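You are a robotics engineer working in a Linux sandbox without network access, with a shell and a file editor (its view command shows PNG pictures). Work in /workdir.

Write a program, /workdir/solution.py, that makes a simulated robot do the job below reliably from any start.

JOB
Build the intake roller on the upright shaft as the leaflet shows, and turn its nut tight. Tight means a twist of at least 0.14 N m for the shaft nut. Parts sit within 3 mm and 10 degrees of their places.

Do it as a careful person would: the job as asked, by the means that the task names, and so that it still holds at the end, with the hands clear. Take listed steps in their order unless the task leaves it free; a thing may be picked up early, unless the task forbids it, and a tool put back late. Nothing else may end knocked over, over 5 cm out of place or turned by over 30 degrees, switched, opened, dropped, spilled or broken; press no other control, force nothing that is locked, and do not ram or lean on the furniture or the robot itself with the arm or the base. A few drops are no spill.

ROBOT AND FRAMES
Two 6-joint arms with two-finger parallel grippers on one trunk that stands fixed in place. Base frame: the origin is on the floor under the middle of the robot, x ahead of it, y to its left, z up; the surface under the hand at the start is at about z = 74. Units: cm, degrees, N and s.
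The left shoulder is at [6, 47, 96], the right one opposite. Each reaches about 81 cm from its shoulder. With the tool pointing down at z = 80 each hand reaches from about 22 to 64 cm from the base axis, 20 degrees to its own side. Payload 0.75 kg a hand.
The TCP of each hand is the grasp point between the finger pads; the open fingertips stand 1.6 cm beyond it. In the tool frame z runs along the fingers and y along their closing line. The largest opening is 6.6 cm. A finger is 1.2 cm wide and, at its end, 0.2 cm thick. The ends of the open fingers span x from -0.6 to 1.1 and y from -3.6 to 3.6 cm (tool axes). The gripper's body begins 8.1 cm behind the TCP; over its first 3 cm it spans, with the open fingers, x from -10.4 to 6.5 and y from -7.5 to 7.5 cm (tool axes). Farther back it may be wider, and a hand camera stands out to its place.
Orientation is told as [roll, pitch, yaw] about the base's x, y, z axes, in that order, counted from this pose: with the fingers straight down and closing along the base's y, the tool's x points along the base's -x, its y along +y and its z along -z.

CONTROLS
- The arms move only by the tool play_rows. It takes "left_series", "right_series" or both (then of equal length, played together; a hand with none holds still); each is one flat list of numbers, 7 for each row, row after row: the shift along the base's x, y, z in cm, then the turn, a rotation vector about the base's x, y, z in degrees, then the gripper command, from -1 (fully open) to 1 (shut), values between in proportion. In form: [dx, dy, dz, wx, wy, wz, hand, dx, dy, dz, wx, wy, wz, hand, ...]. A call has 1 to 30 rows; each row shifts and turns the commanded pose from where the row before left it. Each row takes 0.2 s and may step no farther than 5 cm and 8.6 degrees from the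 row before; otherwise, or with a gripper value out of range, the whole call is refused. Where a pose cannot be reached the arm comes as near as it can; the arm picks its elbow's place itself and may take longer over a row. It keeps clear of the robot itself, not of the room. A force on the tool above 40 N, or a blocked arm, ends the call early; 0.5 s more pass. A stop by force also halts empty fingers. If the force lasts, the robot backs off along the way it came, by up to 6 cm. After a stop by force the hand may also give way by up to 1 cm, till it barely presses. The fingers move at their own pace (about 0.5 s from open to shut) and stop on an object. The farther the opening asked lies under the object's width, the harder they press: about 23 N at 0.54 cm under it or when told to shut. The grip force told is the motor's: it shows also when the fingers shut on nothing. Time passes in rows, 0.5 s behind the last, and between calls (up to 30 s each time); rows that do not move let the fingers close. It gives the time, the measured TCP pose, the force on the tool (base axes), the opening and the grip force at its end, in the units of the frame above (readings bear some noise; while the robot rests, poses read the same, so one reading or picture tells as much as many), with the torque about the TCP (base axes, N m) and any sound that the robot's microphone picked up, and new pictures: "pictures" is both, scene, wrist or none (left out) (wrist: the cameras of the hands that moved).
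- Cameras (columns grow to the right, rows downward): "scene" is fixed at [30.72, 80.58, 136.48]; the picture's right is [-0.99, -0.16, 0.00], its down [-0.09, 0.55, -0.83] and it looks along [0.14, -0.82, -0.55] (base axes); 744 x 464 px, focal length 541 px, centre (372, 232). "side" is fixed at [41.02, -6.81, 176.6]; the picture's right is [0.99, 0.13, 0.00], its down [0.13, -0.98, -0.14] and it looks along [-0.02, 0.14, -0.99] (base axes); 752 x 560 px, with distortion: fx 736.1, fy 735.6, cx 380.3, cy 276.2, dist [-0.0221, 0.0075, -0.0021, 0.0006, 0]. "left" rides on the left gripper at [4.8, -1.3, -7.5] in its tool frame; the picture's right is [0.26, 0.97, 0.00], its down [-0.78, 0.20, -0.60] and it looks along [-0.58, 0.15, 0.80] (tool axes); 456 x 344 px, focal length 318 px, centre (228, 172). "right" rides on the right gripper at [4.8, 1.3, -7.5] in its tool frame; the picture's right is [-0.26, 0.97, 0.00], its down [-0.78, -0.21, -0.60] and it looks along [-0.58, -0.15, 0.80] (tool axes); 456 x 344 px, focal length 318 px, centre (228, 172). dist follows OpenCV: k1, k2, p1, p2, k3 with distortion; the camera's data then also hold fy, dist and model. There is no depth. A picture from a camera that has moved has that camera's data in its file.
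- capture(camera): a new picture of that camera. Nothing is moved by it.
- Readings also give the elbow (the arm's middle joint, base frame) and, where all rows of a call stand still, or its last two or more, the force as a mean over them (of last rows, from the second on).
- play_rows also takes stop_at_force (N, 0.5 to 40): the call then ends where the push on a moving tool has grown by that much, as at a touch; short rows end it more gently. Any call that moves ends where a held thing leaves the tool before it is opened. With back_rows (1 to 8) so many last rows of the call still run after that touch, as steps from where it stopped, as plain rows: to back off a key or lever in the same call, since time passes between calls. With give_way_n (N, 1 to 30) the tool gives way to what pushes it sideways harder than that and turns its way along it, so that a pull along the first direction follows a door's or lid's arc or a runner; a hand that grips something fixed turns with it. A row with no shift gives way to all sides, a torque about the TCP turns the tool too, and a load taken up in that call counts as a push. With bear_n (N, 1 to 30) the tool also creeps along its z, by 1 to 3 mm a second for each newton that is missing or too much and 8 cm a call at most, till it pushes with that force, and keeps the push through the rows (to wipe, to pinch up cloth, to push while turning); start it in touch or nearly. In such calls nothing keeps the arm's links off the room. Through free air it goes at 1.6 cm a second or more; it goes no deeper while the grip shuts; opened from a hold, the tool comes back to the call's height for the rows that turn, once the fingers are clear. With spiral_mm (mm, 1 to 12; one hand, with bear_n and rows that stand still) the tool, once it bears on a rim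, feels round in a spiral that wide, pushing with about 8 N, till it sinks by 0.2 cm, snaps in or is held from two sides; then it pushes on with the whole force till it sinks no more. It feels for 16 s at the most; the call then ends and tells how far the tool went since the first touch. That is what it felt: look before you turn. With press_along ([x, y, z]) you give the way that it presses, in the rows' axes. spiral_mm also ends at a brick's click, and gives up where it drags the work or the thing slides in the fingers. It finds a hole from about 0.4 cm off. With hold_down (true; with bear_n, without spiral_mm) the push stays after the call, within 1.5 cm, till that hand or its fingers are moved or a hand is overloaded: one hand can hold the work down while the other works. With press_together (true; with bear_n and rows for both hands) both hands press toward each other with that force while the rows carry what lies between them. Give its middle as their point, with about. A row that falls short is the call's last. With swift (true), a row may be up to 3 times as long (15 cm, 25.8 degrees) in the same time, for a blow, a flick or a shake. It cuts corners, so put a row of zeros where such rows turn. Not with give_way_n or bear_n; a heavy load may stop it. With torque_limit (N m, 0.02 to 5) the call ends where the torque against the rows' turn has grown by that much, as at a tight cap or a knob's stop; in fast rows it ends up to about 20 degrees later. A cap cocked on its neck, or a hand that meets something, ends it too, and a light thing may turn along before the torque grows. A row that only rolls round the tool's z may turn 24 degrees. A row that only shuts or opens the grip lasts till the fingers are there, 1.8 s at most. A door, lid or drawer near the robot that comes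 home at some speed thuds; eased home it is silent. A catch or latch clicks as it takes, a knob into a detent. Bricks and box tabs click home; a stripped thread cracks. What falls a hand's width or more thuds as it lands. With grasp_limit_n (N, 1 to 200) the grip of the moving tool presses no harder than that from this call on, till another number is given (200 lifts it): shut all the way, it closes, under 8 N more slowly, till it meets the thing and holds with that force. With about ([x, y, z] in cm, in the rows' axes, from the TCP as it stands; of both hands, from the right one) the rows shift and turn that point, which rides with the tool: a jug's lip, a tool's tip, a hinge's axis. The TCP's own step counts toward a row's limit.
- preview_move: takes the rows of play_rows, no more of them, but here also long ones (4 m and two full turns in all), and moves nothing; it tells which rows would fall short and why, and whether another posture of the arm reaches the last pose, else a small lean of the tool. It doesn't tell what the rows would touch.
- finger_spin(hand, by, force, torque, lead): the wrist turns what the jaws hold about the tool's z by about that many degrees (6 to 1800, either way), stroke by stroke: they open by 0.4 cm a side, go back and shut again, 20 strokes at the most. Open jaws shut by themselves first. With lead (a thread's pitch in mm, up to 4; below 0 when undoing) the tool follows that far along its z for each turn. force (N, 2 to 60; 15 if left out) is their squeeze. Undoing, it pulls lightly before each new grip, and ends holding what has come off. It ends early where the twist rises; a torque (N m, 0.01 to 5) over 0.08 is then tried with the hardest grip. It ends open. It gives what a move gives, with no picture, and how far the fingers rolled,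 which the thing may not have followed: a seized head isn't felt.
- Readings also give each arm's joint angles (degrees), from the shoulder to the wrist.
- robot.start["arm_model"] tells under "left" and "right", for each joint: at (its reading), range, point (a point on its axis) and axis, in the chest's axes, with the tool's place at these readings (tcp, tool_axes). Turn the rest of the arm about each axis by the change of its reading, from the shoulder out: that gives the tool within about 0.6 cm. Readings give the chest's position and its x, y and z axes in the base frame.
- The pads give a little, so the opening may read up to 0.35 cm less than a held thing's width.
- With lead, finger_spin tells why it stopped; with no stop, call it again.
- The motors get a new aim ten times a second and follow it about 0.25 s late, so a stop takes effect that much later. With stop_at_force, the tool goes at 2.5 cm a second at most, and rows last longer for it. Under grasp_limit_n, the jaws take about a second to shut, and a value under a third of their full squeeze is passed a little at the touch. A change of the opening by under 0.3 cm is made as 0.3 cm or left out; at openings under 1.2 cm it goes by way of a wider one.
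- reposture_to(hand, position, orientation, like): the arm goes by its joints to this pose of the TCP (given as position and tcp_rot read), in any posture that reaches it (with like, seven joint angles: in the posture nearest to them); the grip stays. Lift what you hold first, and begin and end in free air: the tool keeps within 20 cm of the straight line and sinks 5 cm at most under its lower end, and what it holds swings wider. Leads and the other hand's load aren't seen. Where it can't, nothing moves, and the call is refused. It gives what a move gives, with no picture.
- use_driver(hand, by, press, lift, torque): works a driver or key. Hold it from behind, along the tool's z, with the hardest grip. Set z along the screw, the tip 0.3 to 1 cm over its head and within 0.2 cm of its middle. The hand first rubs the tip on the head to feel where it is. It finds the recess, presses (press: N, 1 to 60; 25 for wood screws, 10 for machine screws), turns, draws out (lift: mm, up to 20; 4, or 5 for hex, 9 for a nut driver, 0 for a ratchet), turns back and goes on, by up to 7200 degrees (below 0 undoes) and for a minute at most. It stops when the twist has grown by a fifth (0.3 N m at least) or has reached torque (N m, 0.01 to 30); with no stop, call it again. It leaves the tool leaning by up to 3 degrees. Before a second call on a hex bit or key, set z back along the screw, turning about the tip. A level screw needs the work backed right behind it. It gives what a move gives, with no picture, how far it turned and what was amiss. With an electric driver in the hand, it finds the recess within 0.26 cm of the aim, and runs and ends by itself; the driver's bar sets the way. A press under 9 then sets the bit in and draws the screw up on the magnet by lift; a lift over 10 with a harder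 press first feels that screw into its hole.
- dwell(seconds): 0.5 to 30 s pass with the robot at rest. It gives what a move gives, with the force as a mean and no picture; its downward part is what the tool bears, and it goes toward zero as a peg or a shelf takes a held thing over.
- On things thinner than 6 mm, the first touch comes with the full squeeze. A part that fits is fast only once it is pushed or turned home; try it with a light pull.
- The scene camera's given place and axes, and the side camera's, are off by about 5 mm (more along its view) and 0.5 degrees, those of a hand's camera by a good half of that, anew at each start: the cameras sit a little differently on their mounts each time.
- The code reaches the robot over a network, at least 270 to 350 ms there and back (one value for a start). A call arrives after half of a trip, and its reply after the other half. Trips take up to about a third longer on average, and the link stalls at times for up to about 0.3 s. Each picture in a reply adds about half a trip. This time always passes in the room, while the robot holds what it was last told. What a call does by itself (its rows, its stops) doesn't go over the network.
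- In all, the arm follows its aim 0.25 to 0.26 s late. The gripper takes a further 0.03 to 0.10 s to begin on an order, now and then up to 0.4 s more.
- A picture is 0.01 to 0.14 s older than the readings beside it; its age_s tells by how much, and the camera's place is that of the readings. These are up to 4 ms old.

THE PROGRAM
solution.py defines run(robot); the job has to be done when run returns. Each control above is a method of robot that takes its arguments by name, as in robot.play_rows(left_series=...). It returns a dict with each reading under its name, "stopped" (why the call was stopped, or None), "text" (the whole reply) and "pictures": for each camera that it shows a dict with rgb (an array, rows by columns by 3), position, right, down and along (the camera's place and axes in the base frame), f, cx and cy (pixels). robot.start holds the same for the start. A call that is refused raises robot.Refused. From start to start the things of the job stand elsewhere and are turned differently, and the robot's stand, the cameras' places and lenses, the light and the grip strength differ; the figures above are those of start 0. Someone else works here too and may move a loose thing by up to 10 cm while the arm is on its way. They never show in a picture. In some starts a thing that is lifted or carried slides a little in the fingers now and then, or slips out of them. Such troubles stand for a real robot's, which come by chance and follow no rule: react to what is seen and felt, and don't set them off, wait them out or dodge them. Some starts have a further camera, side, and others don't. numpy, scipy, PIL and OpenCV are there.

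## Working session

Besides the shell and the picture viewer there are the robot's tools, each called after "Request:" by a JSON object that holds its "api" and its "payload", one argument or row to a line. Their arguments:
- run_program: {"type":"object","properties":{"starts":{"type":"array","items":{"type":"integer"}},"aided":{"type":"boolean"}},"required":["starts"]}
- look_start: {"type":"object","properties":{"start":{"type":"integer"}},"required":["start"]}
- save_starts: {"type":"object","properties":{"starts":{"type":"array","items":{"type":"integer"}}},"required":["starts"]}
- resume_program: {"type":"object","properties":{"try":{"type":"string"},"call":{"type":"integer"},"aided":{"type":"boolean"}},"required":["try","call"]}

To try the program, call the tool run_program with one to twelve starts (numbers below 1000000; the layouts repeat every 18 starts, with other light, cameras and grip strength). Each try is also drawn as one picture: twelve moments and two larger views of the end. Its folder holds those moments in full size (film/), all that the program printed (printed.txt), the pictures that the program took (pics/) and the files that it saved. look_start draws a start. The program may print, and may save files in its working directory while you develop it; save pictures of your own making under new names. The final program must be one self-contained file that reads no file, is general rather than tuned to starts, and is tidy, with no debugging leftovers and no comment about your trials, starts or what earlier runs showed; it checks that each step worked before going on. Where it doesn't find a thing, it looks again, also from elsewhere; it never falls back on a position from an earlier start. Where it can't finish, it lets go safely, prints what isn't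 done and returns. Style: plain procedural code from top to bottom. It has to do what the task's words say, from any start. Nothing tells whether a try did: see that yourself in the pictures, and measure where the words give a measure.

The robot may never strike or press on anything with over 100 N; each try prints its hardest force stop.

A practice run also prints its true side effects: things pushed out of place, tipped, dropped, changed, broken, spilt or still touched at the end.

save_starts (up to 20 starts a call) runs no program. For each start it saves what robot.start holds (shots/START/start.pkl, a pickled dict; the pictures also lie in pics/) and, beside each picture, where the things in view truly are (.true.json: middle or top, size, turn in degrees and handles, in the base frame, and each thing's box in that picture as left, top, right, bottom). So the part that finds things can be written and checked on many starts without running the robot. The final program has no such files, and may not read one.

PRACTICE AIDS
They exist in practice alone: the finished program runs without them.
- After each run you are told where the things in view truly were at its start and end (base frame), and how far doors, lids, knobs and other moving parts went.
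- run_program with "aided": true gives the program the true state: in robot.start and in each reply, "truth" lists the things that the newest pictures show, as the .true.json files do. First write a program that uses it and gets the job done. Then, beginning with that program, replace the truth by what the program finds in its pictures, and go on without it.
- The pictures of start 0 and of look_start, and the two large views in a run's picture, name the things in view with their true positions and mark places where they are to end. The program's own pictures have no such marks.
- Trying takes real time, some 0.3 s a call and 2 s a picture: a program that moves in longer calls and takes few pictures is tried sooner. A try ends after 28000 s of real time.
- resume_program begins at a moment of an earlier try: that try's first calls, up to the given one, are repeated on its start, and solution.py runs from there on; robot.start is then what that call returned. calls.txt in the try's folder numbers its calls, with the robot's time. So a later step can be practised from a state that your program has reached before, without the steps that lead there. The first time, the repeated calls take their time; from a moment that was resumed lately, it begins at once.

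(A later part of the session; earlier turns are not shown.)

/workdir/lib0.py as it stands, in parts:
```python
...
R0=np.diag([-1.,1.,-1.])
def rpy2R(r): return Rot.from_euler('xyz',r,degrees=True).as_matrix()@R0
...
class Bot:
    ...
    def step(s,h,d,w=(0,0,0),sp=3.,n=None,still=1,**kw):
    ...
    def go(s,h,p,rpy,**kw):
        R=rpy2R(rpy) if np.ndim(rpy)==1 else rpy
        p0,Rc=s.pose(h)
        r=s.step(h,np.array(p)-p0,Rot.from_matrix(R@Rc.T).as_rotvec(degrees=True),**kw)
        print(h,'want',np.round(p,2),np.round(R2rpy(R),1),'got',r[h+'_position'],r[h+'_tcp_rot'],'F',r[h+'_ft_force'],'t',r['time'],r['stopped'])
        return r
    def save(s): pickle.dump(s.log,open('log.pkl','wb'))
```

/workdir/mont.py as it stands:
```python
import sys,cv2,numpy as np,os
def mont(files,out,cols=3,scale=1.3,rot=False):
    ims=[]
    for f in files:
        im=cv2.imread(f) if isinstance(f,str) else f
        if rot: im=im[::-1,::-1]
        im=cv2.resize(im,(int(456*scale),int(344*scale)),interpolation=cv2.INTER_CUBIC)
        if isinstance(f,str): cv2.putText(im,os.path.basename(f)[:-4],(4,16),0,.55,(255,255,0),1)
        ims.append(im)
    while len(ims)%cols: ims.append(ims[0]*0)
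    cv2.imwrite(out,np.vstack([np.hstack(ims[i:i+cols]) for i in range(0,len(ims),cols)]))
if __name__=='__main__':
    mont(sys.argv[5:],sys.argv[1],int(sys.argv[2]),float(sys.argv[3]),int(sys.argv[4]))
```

View /workdir/v/a.jpg

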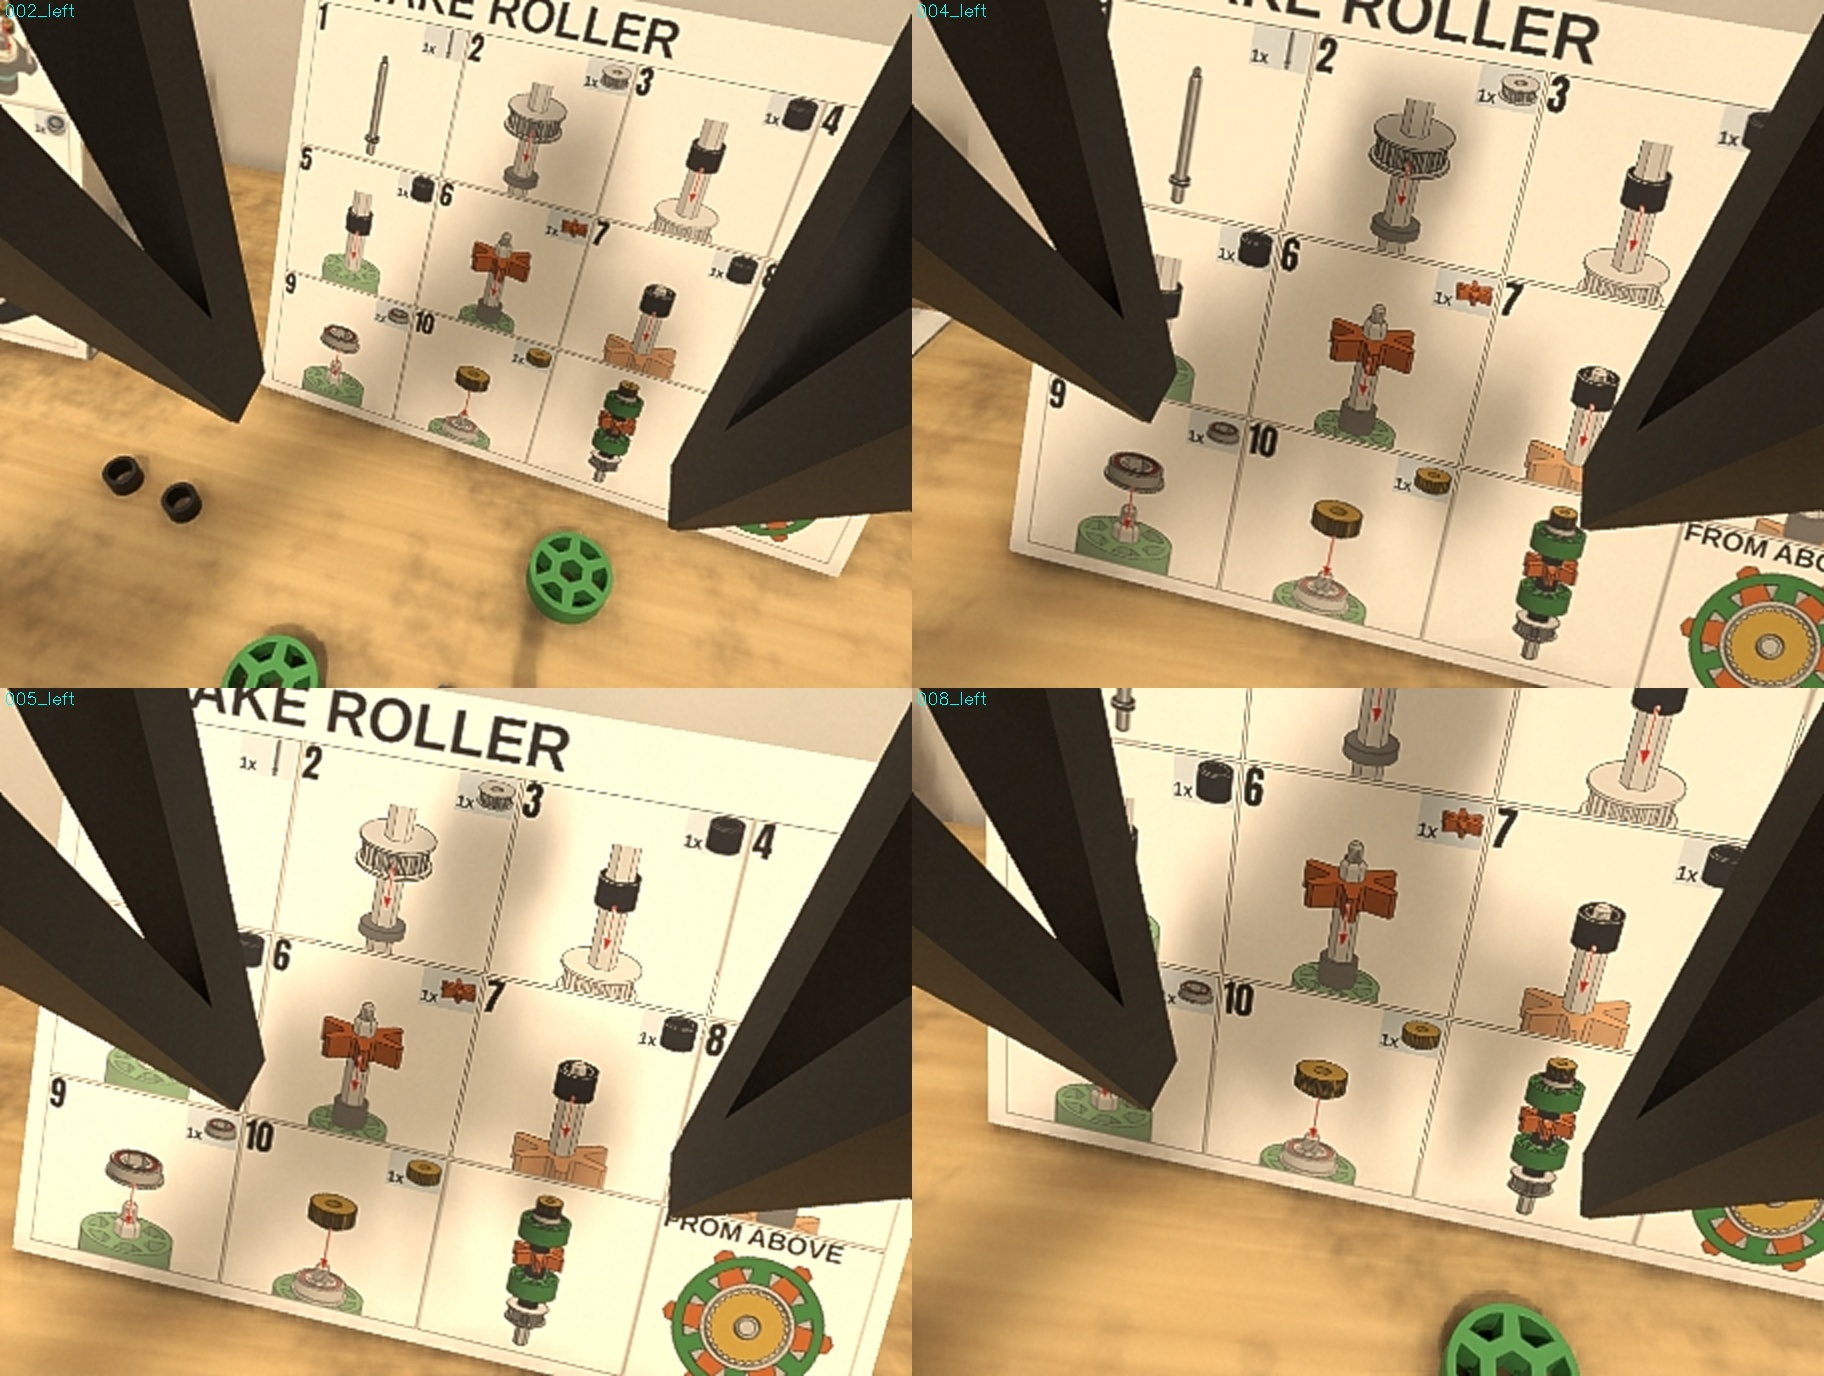

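View /workdir/v/b.jpg

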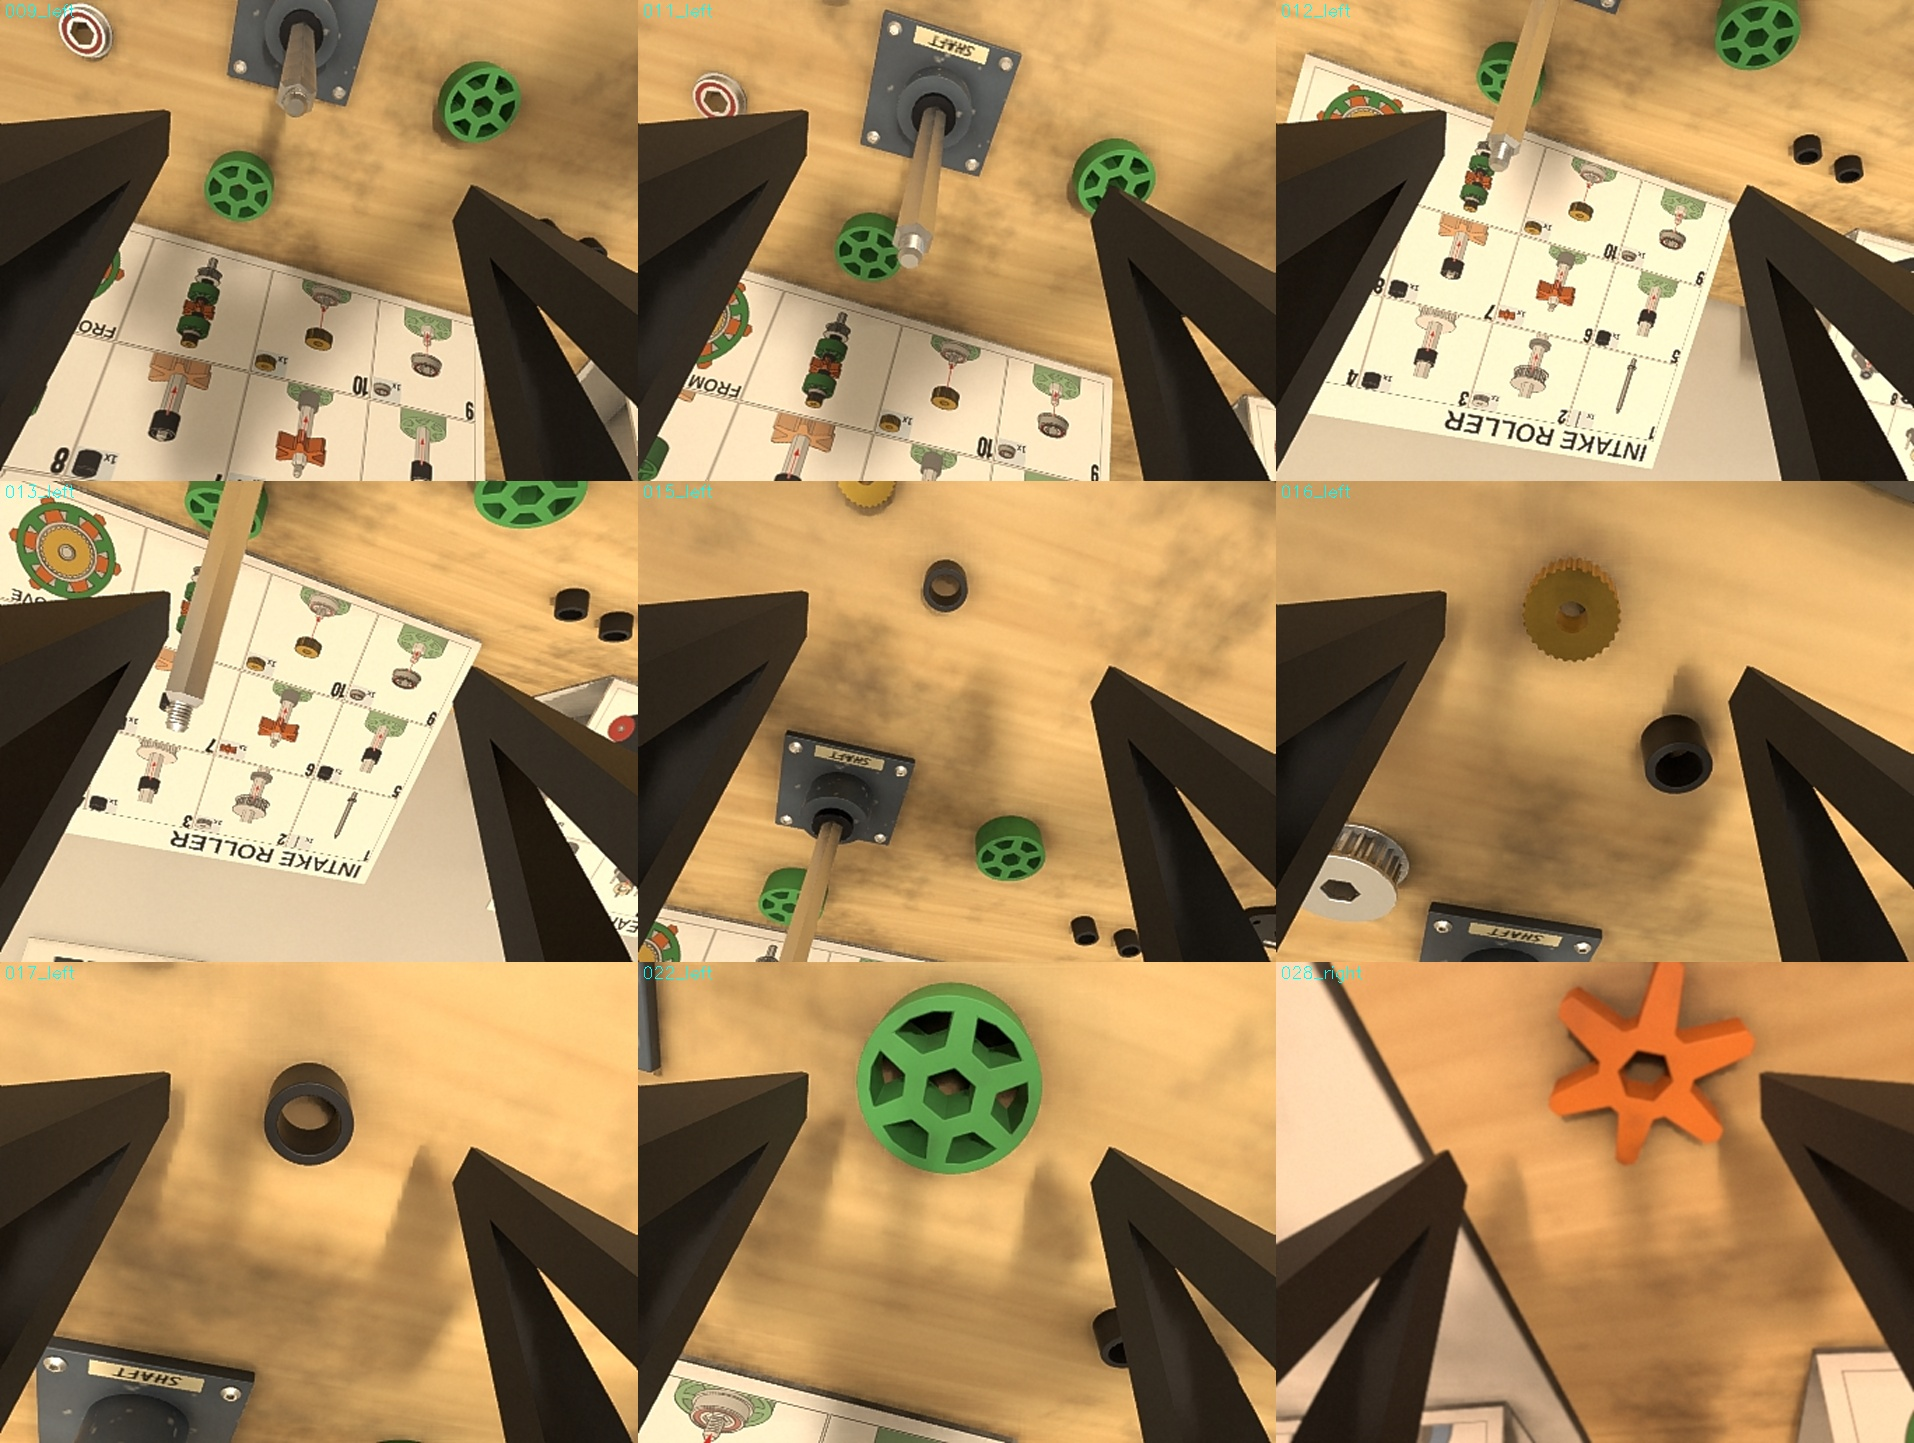

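```bash
cd /workdir; python3 - <<'E'
import pickle
L=pickle.load(open('runs/003_start0/log.pkl','rb'))
print(L[21][1]['text'])
print(L[21][1]['truth'][:2])
E
cat >> lib0.py <<'E'
def lean(az,tilt,roll=0.):
    return (Rot.from_euler('z',az,degrees=True)*Rot.from_euler('y',-tilt,degrees=True)*Rot.from_euler('x',roll,degrees=True)).as_matrix()@R0
def reach(h,p,R):
    sh=np.array([6,47 if h=='left' else -47,96.])
    return np.linalg.norm(np.array(p)-19.97*R[:,2]-sh)
E
cat lib0.py > solution.py; cat >> solution.py <<'E'
def run(robot):
    b=Bot(robot)
    rng=np.random.default_rng(1)
    b.go('right',[25,-40,105],[0,0,0])
    n=0
    while n<36:
        p=np.array([rng.uniform(25,50),rng.uniform(-5,35),rng.uniform(96,106)])
        R=lean(rng.uniform(-100,20),rng.uniform(-15,35))
        if reach('left',p,R)>58: continue
        tip=p+R@np.array([-10.4,0,-10])
        if tip[0]>62: continue
        n+=1
        b.go('left',p,R,still=2,pictures='wrist')
    b.go('left',[30,25,100],lean(-30,20))
    for k in range(8):
        p=np.array([rng.uniform(28,36),rng.uniform(18,30),rng.uniform(82,90)])
        b.go('left',p,lean(rng.uniform(-50,20),rng.uniform(0,35)),still=2,pictures='wrist')
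    b.go('left',[35,20,100],lean(-30,20))
    b.go('left',[43,11,96],lean(-45,10),still=2,pictures='wrist')
    for d in ([3,0,0],[-3,0,0],[0,3,0],[0,-3,0],[0,0,3]):
        b.step('left',d); r=b.step('left',-np.array(d),still=2,pictures='wrist')
        print('back from',d,r['left_position'],r['left_tcp_rot'],r['left_ft_force'],r['left_joint angles'])
    for ax in range(3):
        for sg in (1,-1):
            out=[]
            for k in range(6):
                r=b.step('left',np.eye(3)[ax]*0.25*sg); out.append(r['left_position'])
            print(ax,sg,out)
    b.save()
E
```

```text
time: 48.1
left_position: [34.98, 34.82, 103.35]
left_tcp_rot: [-0.8, -0.8, 0.0]
left_ft_force: [-1.3, 0.9, -1.1]
left_moment: [-0.01, -0.09, 0.0]
left_width: 6.59
left_gripper_force: 0.0
left_joint angles: [22.5, -8.9, 0.0, 105.1, 0.5, 82.8, 22.4]
left_elbow: [7.2, 46.49, 126.6]
right_position: [50.54, -4.54, 87.51]
right_tcp_rot: [4.5, -5.1, 0.3]
right_ft_force: [-3.6, -2.7, 2.5]
right_moment: [-0.1, 0.05, -0.03]
right_width: 6.59
right_gripper_force: 0.0
right_joint angles: [43.7, 62.2, 0.0, 22.8, -0.2, 88.3, 43.2]
right_elbow: [27.19, -26.82, 104.73]
right joints allow a turn about the tool's z of: [130.0, -210.0]
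chest position: [-0.02, -0.0, 95.99]
chest axes: [[1.0, 0.0, 0.0], [0.0, 1.0, 0.0], [0.0, 0.0, 1.0]]
stops so far: 1, the hardest at 40 N
stopped in row 5 (right hand): the force on the tool passed its limit at 40 N (the readings are from after the stop); the commanded pose is now the measured one
[{'name': 'belt pulley', 'centre': [39.5, 0.5, 74.8], 'size': [4.3, 4.3, 1.7], 'yaw': -178.0, 'tilt': 0, 'foot_top_z': [74.0, 75.7]}, {'name': 'black spacer', 'centre': [29.9, 10.8, 74.8], 'size': [2.2, 2.2, 1.6], 'yaw': 72.0, 'tilt': 0, 'foot_top_z': [74.0, 75.6]}]
```

Request:
{"api": "run_program", "payload": {
  "starts": [0,18],
  "aided": true
}}

```text
start 0: the program ran to its end; ended at 193 s after 94 calls; force stops 0; side effects: none; picture: runs/004_start0/film.png
truly, at the start (base frame, cm): belt pulley middle [39.5, 0.5, 74.8], turned -178.0 degrees; black spacer middle [29.9, 10.8, 74.8], turned 72.0 degrees; green intake wheel middle [47.5, 20.9, 75.0], turned 156.0 degrees; black spacer middle [56.9, 36.2, 74.8], turned -22.0 degrees; orange star wheel middle [48.3, -15.5, 74.7], turned -85.0 degrees; black spacer middle [56.2, 31.5, 74.8], turned 69.0 degrees; green intake wheel middle [58.0, 6.0, 75.0], turned 90.0 degrees; roller bearing middle [49.8, -5.3, 74.4], turned -108.0 degrees; shaft nut middle [26.1, 6.1, 74.7], turned 123.0 degrees; roller shaft middle [46.0, 8.0, 83.0], turned -90.0 degrees; worn wheel middle [43.0, -32.0, 75.7], turned -90.0 degrees; output carrier middle [39.5, 46.0, 75.8], turned -50.0 degrees; cover nut middle [32.0, 50.0, 74.8], turned -90.0 degrees; axle nut middle [47.0, -47.0, 82.4], turned -90.0 degrees
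truly, at the end (base frame, cm): belt pulley middle [39.5, 0.5, 74.8], turned -178.0 degrees; black spacer middle [29.9, 10.8, 74.8], turned 72.0 degrees; green intake wheel middle [47.5, 20.9, 75.0], turned 156.0 degrees; black spacer middle [56.9, 36.2, 74.8], turned -22.0 degrees; orange star wheel middle [48.3, -15.5, 74.7], turned -85.0 degrees; black spacer middle [56.2, 31.5, 74.8], turned 69.0 degrees; green intake wheel middle [58.0, 6.0, 75.0], turned 90.0 degrees; roller bearing middle [49.8, -5.3, 74.4], turned -108.0 degrees; shaft nut middle [26.1, 6.1, 74.7], turned 123.0 degrees; roller shaft middle [46.0, 8.0, 83.0], turned -90.0 degrees; axle nut middle [47.0, -47.0, 82.4], turned -90.0 degrees; roller leaflet middle [74.4, 9.2, 87.3], turned -95.0 degrees; red fork leg middle [47.0, -49.2, 81.2], turned -89.0 degrees; new wheel middle [47.0, -47.0, 78.9], turned -90.0 degrees; worn wheel middle [43.0, -32.0, 75.7], turned -90.0 degrees; output carrier middle [39.5, 46.0, 75.8], turned -50.0 degrees
1, -22.8, 2.0] F [0.8, -0.2, 2.1] t 115.2 None
left want [32.85 18.41 85.44] [ 0.  -5.5 -2. ] got [32.55, 18.61, 85.06] [0.4, -5.5, -1.9] F [-2.6, 3.6, -0.2] t 117.2 None
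left want [31.09 18.24 82.65] [  0.  -14.5 -34.8] got [31.27, 18.32, 82.14] [0.1, -13.2, -34.7] F [3.2, -3.3, -3.0] t 119.6 None
left want [31.71 28.61 84.53] [  0.  -28.9 -48.5] got [31.58, 28.19, 85.0] [-0.9, -29.6, -48.9] F [3.6, -3.0, -2.0] t 121.8 None
left want [28.49 19.12 89.71] [  0.  -11.8   2.7] got [28.59, 19.51, 89.82] [1.1, -12.5, 2.6] F [-1.9, 3.1, 0.6] t 124.6 None
left want [29.06 22.64 84.71] [  0.  -14.7  11.2] got [29.07, 22.17, 85.03] [-0.4, -14.8, 11.2] F [-0.4, 0.4, 1.0] t 126.6 None
left want [28.66 29.12 86.98] [  0.   -4.  -41.8] got [28.75, 29.24, 86.56] [-0.2, -3.2, -41.7] F [3.1, -2.6, -1.6] t 129.4 None
left want [ 35  20 100] [ -0. -20. -30.] got [34.83, 20.28, 99.82] [0.2, -19.9, -30.4] F [-2.4, 2.4, -2.6] t 131.8 None
left want [43 11 96] [  0. -10. -45.] got [42.93, 10.88, 95.92] [0.0, -10.0, -44.6] F [-4.7, 4.6, -2.3] t 134.1 None
back from [3, 0, 0] [43.11, 10.57, 94.9] [-0.2, -8.8, -44.8] [5.3, -6.5, 0.1] [44.4, 28.0, 0.0, 71.6, 0.3, 71.6, -0.6]
back from [-3, 0, 0] [43.07, 10.96, 95.99] [0.0, -10.0, -44.3] [-4.8, 4.9, -1.6] [44.2, 26.3, 0.0, 72.5, 0.0, 71.2, -0.2]
back from [0, 3, 0] [42.94, 10.64, 96.06] [-0.2, -10.0, -44.8] [-5.2, 5.3, -0.7] [44.5, 26.5, 0.0, 72.0, 0.2, 71.6, -0.4]
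back from [0, -3, 0] [43.22, 10.84, 94.98] [0.0, -8.8, -44.3] [6.4, -6.6, -0.2] [44.2, 27.9, 0.0, 71.8, 0.0, 71.6, -0.2]
back from [0, 0, 3] [43.25, 10.8, 95.56] [0.0, -9.4, -44.4] [3.5, -3.6, 1.5] [44.2, 27.3, 0.0, 71.6, 0.0, 71.7, -0.3]
0 1 [[43.24, 10.8, 95.56], [43.49, 10.8, 95.8], [43.71, 10.8, 96.0], [43.97, 10.74, 96.02], [44.22, 10.83, 96.02], [44.42, 10.74, 95.97]]
0 -1 [[44.43, 10.74, 95.97], [44.3, 10.82, 95.66], [44.03, 10.78, 95.34], [43.75, 10.74, 94.99], [43.55, 10.83, 94.91], [43.26, 10.79, 94.9]]
1 1 [[43.14, 10.92, 94.92], [43.11, 11.09, 94.94], [43.06, 11.37, 94.89], [43.11, 11.57, 94.96], [43.14, 11.84, 94.95], [43.11, 12.13, 94.95]]
1 -1 [[43.1, 12.14, 94.97], [43.15, 11.94, 95.25], [43.14, 11.71, 95.54], [43.12, 11.41, 95.87], [43.13, 11.2, 95.99], [43.06, 10.89, 96.04]]
2 1 [[43.05, 10.87, 96.19], [43.09, 10.84, 96.45], [43.07, 10.85, 96.58], [43.08, 10.84, 96.81], [43.1, 10.81, 97.03], [43.11, 10.8, 97.23]]
2 -1 [[43.19, 10.71, 97.25], [43.25, 10.68, 97.22], [43.23, 10.72, 96.88], [43.21, 10.71, 96.71], [43.19, 10.73, 96.47], [43.22, 10.7, 96.32]]

start 18: the program ran to its end; ended at 189 s after 94 calls; force stops 0; side effects: none; picture: runs/004_start18/film.png
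truly, at the start (base frame, cm): belt pulley middle [39.5, 0.5, 74.8], turned -178.0 degrees; black spacer middle [29.9, 10.8, 74.8], turned 72.0 degrees; green intake wheel middle [47.5, 20.9, 75.0], turned 156.0 degrees; black spacer middle [56.9, 36.2, 74.8], turned -22.0 degrees; orange star wheel middle [48.3, -15.5, 74.7], turned -84.0 degrees; black spacer middle [56.2, 31.5, 74.8], turned 70.0 degrees; green intake wheel middle [58.0, 6.1, 75.0], turned 90.0 degrees; roller bearing middle [49.8, -5.3, 74.4], turned -108.0 degrees; shaft nut middle [26.1, 6.1, 74.7], turned 123.0 degrees; roller shaft middle [46.0, 8.0, 83.0], turned -90.0 degrees; worn wheel middle [43.0, -32.0, 75.7], turned -90.0 degrees; output carrier middle [39.5, 46.0, 75.8], turned -50.0 degrees; axle nut middle [47.0, -47.0, 82.4], turned -90.0 degrees; cover nut middle [32.0, 50.0, 74.8], turned -90.0 degrees
truly, at the end (base frame, cm): belt pulley middle [39.5, 0.5, 74.8], turned -178.0 degrees; black spacer middle [29.9, 10.8, 74.8], turned 72.0 degrees; green intake wheel middle [47.5, 20.9, 75.0], turned 156.0 degrees; black spacer middle [56.9, 36.2, 74.8], turned -22.0 degrees; orange star wheel middle [48.3, -15.5, 74.7], turned -84.0 degrees; black spacer middle [56.2, 31.5, 74.8], turned 70.0 degrees; green intake wheel middle [58.0, 6.1, 75.0], turned 90.0 degrees; roller bearing middle [49.8, -5.3, 74.4], turned -108.0 degrees; shaft nut middle [26.1, 6.1, 74.7], turned 123.0 degrees; roller shaft middle [46.0, 8.0, 83.0], turned -90.0 degrees; axle nut middle [47.0, -47.0, 82.4], turned -90.0 degrees; roller leaflet middle [74.4, 9.2, 87.3], turned -95.0 degrees; red fork leg middle [47.0, -49.2, 81.2], turned -89.0 degrees; new wheel middle [47.0, -47.0, 78.9],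 turned -90.0 degrees; worn wheel middle [43.0, -32.0, 75.7], turned -90.0 degrees; output carrier middle [39.5, 46.0, 75.8], turned -50.0 degrees
, -22.9, 1.7] F [0.7, -1.5, 2.2] t 113.1 None
left want [32.85 18.41 85.44] [ 0.  -5.5 -2. ] got [32.54, 18.73, 85.02] [0.7, -5.2, -2.1] F [-2.7, 3.7, 0.8] t 115.0 None
left want [31.09 18.24 82.65] [  0.  -14.5 -34.8] got [31.26, 18.24, 82.21] [-0.3, -13.6, -34.5] F [2.2, -3.7, -1.3] t 117.4 None
left want [31.71 28.61 84.53] [  0.  -28.9 -48.5] got [31.62, 28.17, 84.78] [-0.9, -29.3, -48.8] F [2.8, -3.5, -1.8] t 119.6 None
left want [28.49 19.12 89.71] [  0.  -11.8   2.7] got [28.47, 19.64, 89.91] [1.7, -12.5, 2.4] F [-1.7, 4.6, -0.2] t 122.4 None
left want [29.06 22.64 84.71] [  0.  -14.7  11.2] got [29.2, 22.12, 85.18] [-1.0, -14.8, 11.6] F [-0.1, -1.2, 2.0] t 124.3 None
left want [28.66 29.12 86.98] [  0.   -4.  -41.8] got [28.66, 29.21, 86.42] [-0.1, -3.3, -41.8] F [4.4, -2.3, -2.1] t 127.1 None
left want [ 35  20 100] [ -0. -20. -30.] got [35.02, 20.24, 99.91] [0.2, -20.0, -30.3] F [-3.1, 2.9, -1.6] t 129.4 None
left want [43 11 96] [  0. -10. -45.] got [42.85, 10.93, 95.88] [0.2, -9.9, -44.6] F [-5.3, 3.5, -0.7] t 131.6 None
back from [3, 0, 0] [42.96, 10.81, 94.79] [-0.3, -8.6, -44.8] [6.4, -6.8, 0.8] [44.2, 27.7, 0.0, 72.4, 0.4, 71.4, -0.7]
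back from [-3, 0, 0] [42.94, 10.96, 95.84] [0.0, -9.8, -44.4] [-5.0, 4.5, -0.3] [44.3, 26.2, 0.0, 72.9, 0.1, 71.1, -0.2]
back from [0, 3, 0] [42.88, 10.84, 95.88] [-0.2, -9.8, -44.8] [-5.7, 5.0, -0.9] [44.3, 26.3, 0.0, 72.7, 0.3, 71.2, -0.6]
back from [0, -3, 0] [43.14, 10.93, 94.83] [0.0, -8.6, -44.4] [6.2, -6.1, 0.0] [44.1, 27.8, 0.0, 72.1, 0.1, 71.5, -0.4]
back from [0, 0, 3] [43.11, 10.96, 95.44] [0.0, -9.3, -44.5] [4.5, -4.7, 0.8] [44.1, 27.0, 0.0, 72.4, 0.1, 71.4, -0.5]
0 1 [[43.11, 10.97, 95.44], [43.37, 10.91, 95.86], [43.61, 10.88, 95.85], [43.82, 10.86, 95.85], [44.08, 10.84, 95.87], [44.41, 10.84, 95.82]]
0 -1 [[44.41, 10.84, 95.81], [44.18, 10.82, 95.54], [43.94, 10.8, 95.21], [43.71, 10.82, 94.88], [43.38, 10.83, 94.84], [43.16, 10.87, 94.76]]
1 1 [[43.05, 10.97, 94.84], [42.97, 11.17, 94.78], [43.01, 11.43, 94.81], [42.97, 11.64, 94.89], [43.06, 11.89, 94.9], [43.0, 12.14, 94.89]]
1 -1 [[43.0, 12.15, 94.91], [43.01, 12.1, 95.01], [43.0, 11.76, 95.42], [42.95, 11.51, 95.69], [43.03, 11.3, 95.92], [42.97, 11.02, 95.94]]
2 1 [[42.99, 10.99, 96.13], [43.02, 10.95, 96.39], [43.02, 10.94, 96.6], [42.98, 10.96, 96.66], [43.0, 10.94, 96.83], [42.98, 10.92, 97.09]]
2 -1 [[43.05, 10.86, 97.1], [43.1, 10.81, 97.04], [43.15, 10.76, 96.97], [43.15, 10.77, 96.74], [43.12, 10.78, 96.48], [43.11, 10.82, 96.29]]
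```

```bash
cd /workdir; cat > fitk.py <<'E'
import pickle,numpy as np,sys
from scipy.spatial.transform import Rotation as Rot
from scipy.optimize import least_squares
from lib0 import *
def fk(q,h='left'):
    s=1 if h=='left' else -1
    q=np.radians(q); sh=np.array([6,47*s,96.])
    Rz=lambda a:Rot.from_rotvec([0,0,a]).as_matrix(); Ry=lambda a:Rot.from_rotvec([0,a,0]).as_matrix(); Rx=lambda a:Rot.from_rotvec([a,0,0]).as_matrix()
    A=Rz(-s*q[0]); B=A@Ry(q[1]); el=sh+B@[5.955,0,30]; C=B@Ry(q[2]-np.pi/2); w=el+C@[30,0,0]
    D=C@Rx(-s*q[3]); E=D@Ry(q[4]); F=E@Rx(-s*q[5]); R=F@np.array([[0,0,1],[0,1,0],[-1,0,0.]])
    ax=[-s*A[:,2],A[:,1],A[:,1],-s*C[:,0],D[:,1],-s*E[:,0]]; pts=[sh,sh,el,w,w,w]
    return w+19.97*R[:,2],R,np.array(ax),np.array(pts)
if __name__=='__main__':
  for run in sys.argv[1:]:
    L=pickle.load(open(f'runs/{run}/log.pkl','rb'))
    out=[]
    prev=None
    for tag,r in L:
        q=np.delete(r['left_joint angles'],2)
        if r.get('pictures') and 'left' in r['pictures']:
            p=r['pictures']['left']
            P,R,ax,pts=fk(q)
            th=[t for t in r['truth'] if 'box' in t and t['name'] in('belt pulley','black spacer','green intake wheel','shaft nut')]
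            C=np.array([p['right'],p['down'],p['along']]).T; c=np.array(p['position'])
            def res(x):
                C2=Rot.from_rotvec(x[:3],degrees=True).as_matrix()@C; c2=c+x[3:]; o=[]
                for t in th:
                    a=np.linspace(0,6.283,60); rr=t['size'][0]/2
                    X=np.array([[t['centre'][0]+rr*np.cos(k),t['centre'][1]+rr*np.sin(k),z] for k in a for z in t['foot_top_z']])
                    Y=(X-c2)@C2; u=Y[:,:2]/Y[:,2:]*p['f']+[p['cx'],p['cy']]
                    o+=list(np.r_[u.min(0),u.max(0)]-t['box'])
                return np.r_[o,x[3:]/2,x[:3]/20]
            if len(th)>=3:
                s=least_squares(res,np.zeros(6),loss='cauchy',f_scale=8); s=least_squares(res,s.x,loss='cauchy',f_scale=1)
                print(np.round(P-r['left_position'],2),np.round(Rot.from_matrix(R@rpy2R(r['left_tcp_rot']).T).as_rotvec(degrees=True),1),q,len(th),np.round(s.x,1),np.round(np.median(abs(s.fun)),2))
E
python3 fitk.py 004_start0 | head -30; python3 - <<'E'
import pickle
L=pickle.load(open('/workdir/runs/004_start0/log.pkl','rb'))
print(L[3][1]['truth'][:3])
E
```

```text
[{'name': 'belt pulley', 'centre': [39.5, 0.5, 74.8], 'size': [4.3, 4.3, 1.7], 'yaw': -178.0, 'tilt': 0, 'foot_top_z': [74.0, 75.7]}, {'name': 'black spacer', 'centre': [29.9, 10.8, 74.8], 'size': [2.2, 2.2, 1.6], 'yaw': 72.0, 'tilt': 0, 'foot_top_z': [74.0, 75.6]}, {'name': 'green intake wheel', 'centre': [47.5, 20.9, 75.0], 'size': [5.1, 5.1, 2.0], 'yaw': 156.0, 'tilt': 0, 'foot_top_z': [74.0, 76.0]}]
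```

```bash
cd /workdir; ls runs/004_start0/pics | head -12; python3 - <<'E'
import pickle
L=pickle.load(open('/workdir/runs/004_start0/log.pkl','rb'))
print(L[3][1].keys(), L[3][1]['pictures'].keys(), L[3][1]['pictures']['left'].keys())
print(sum('box' in t for _,r in L for t in r.get('truth',[])))
E
python3 mont.py v/a.jpg 4 1 0 $(ls runs/004_start18/pics/*_left.png | sed -n 2,13p)
```

```text
000_left.json
000_left.png
000_right.json
000_right.png
000_scene.json
000_scene.png
000_side.json
000_side.png
002_left.json
002_left.png
004_left.json
004_left.png
dict_keys(['stopped', 'text', 'time', 'left_position', 'left_tcp_rot', 'left_ft_force', 'left_mean force', 'left_moment', 'left_width', 'left_gripper_force', 'left_joint angles', 'left_elbow', 'right_position', 'right_tcp_rot', 'right_ft_force', 'right_mean force', 'right_moment', 'right_width', 'right_gripper_force', 'right_joint angles', 'right_elbow', "left joints allow a turn about the tool's z of", 'chest position', 'chest axes', 'truth', 'pictures']) dict_keys(['left']) dict_keys(['position', 'right', 'down', 'along', 'f', 'cx', 'cy', 'age_s', 'rgb'])
0
```

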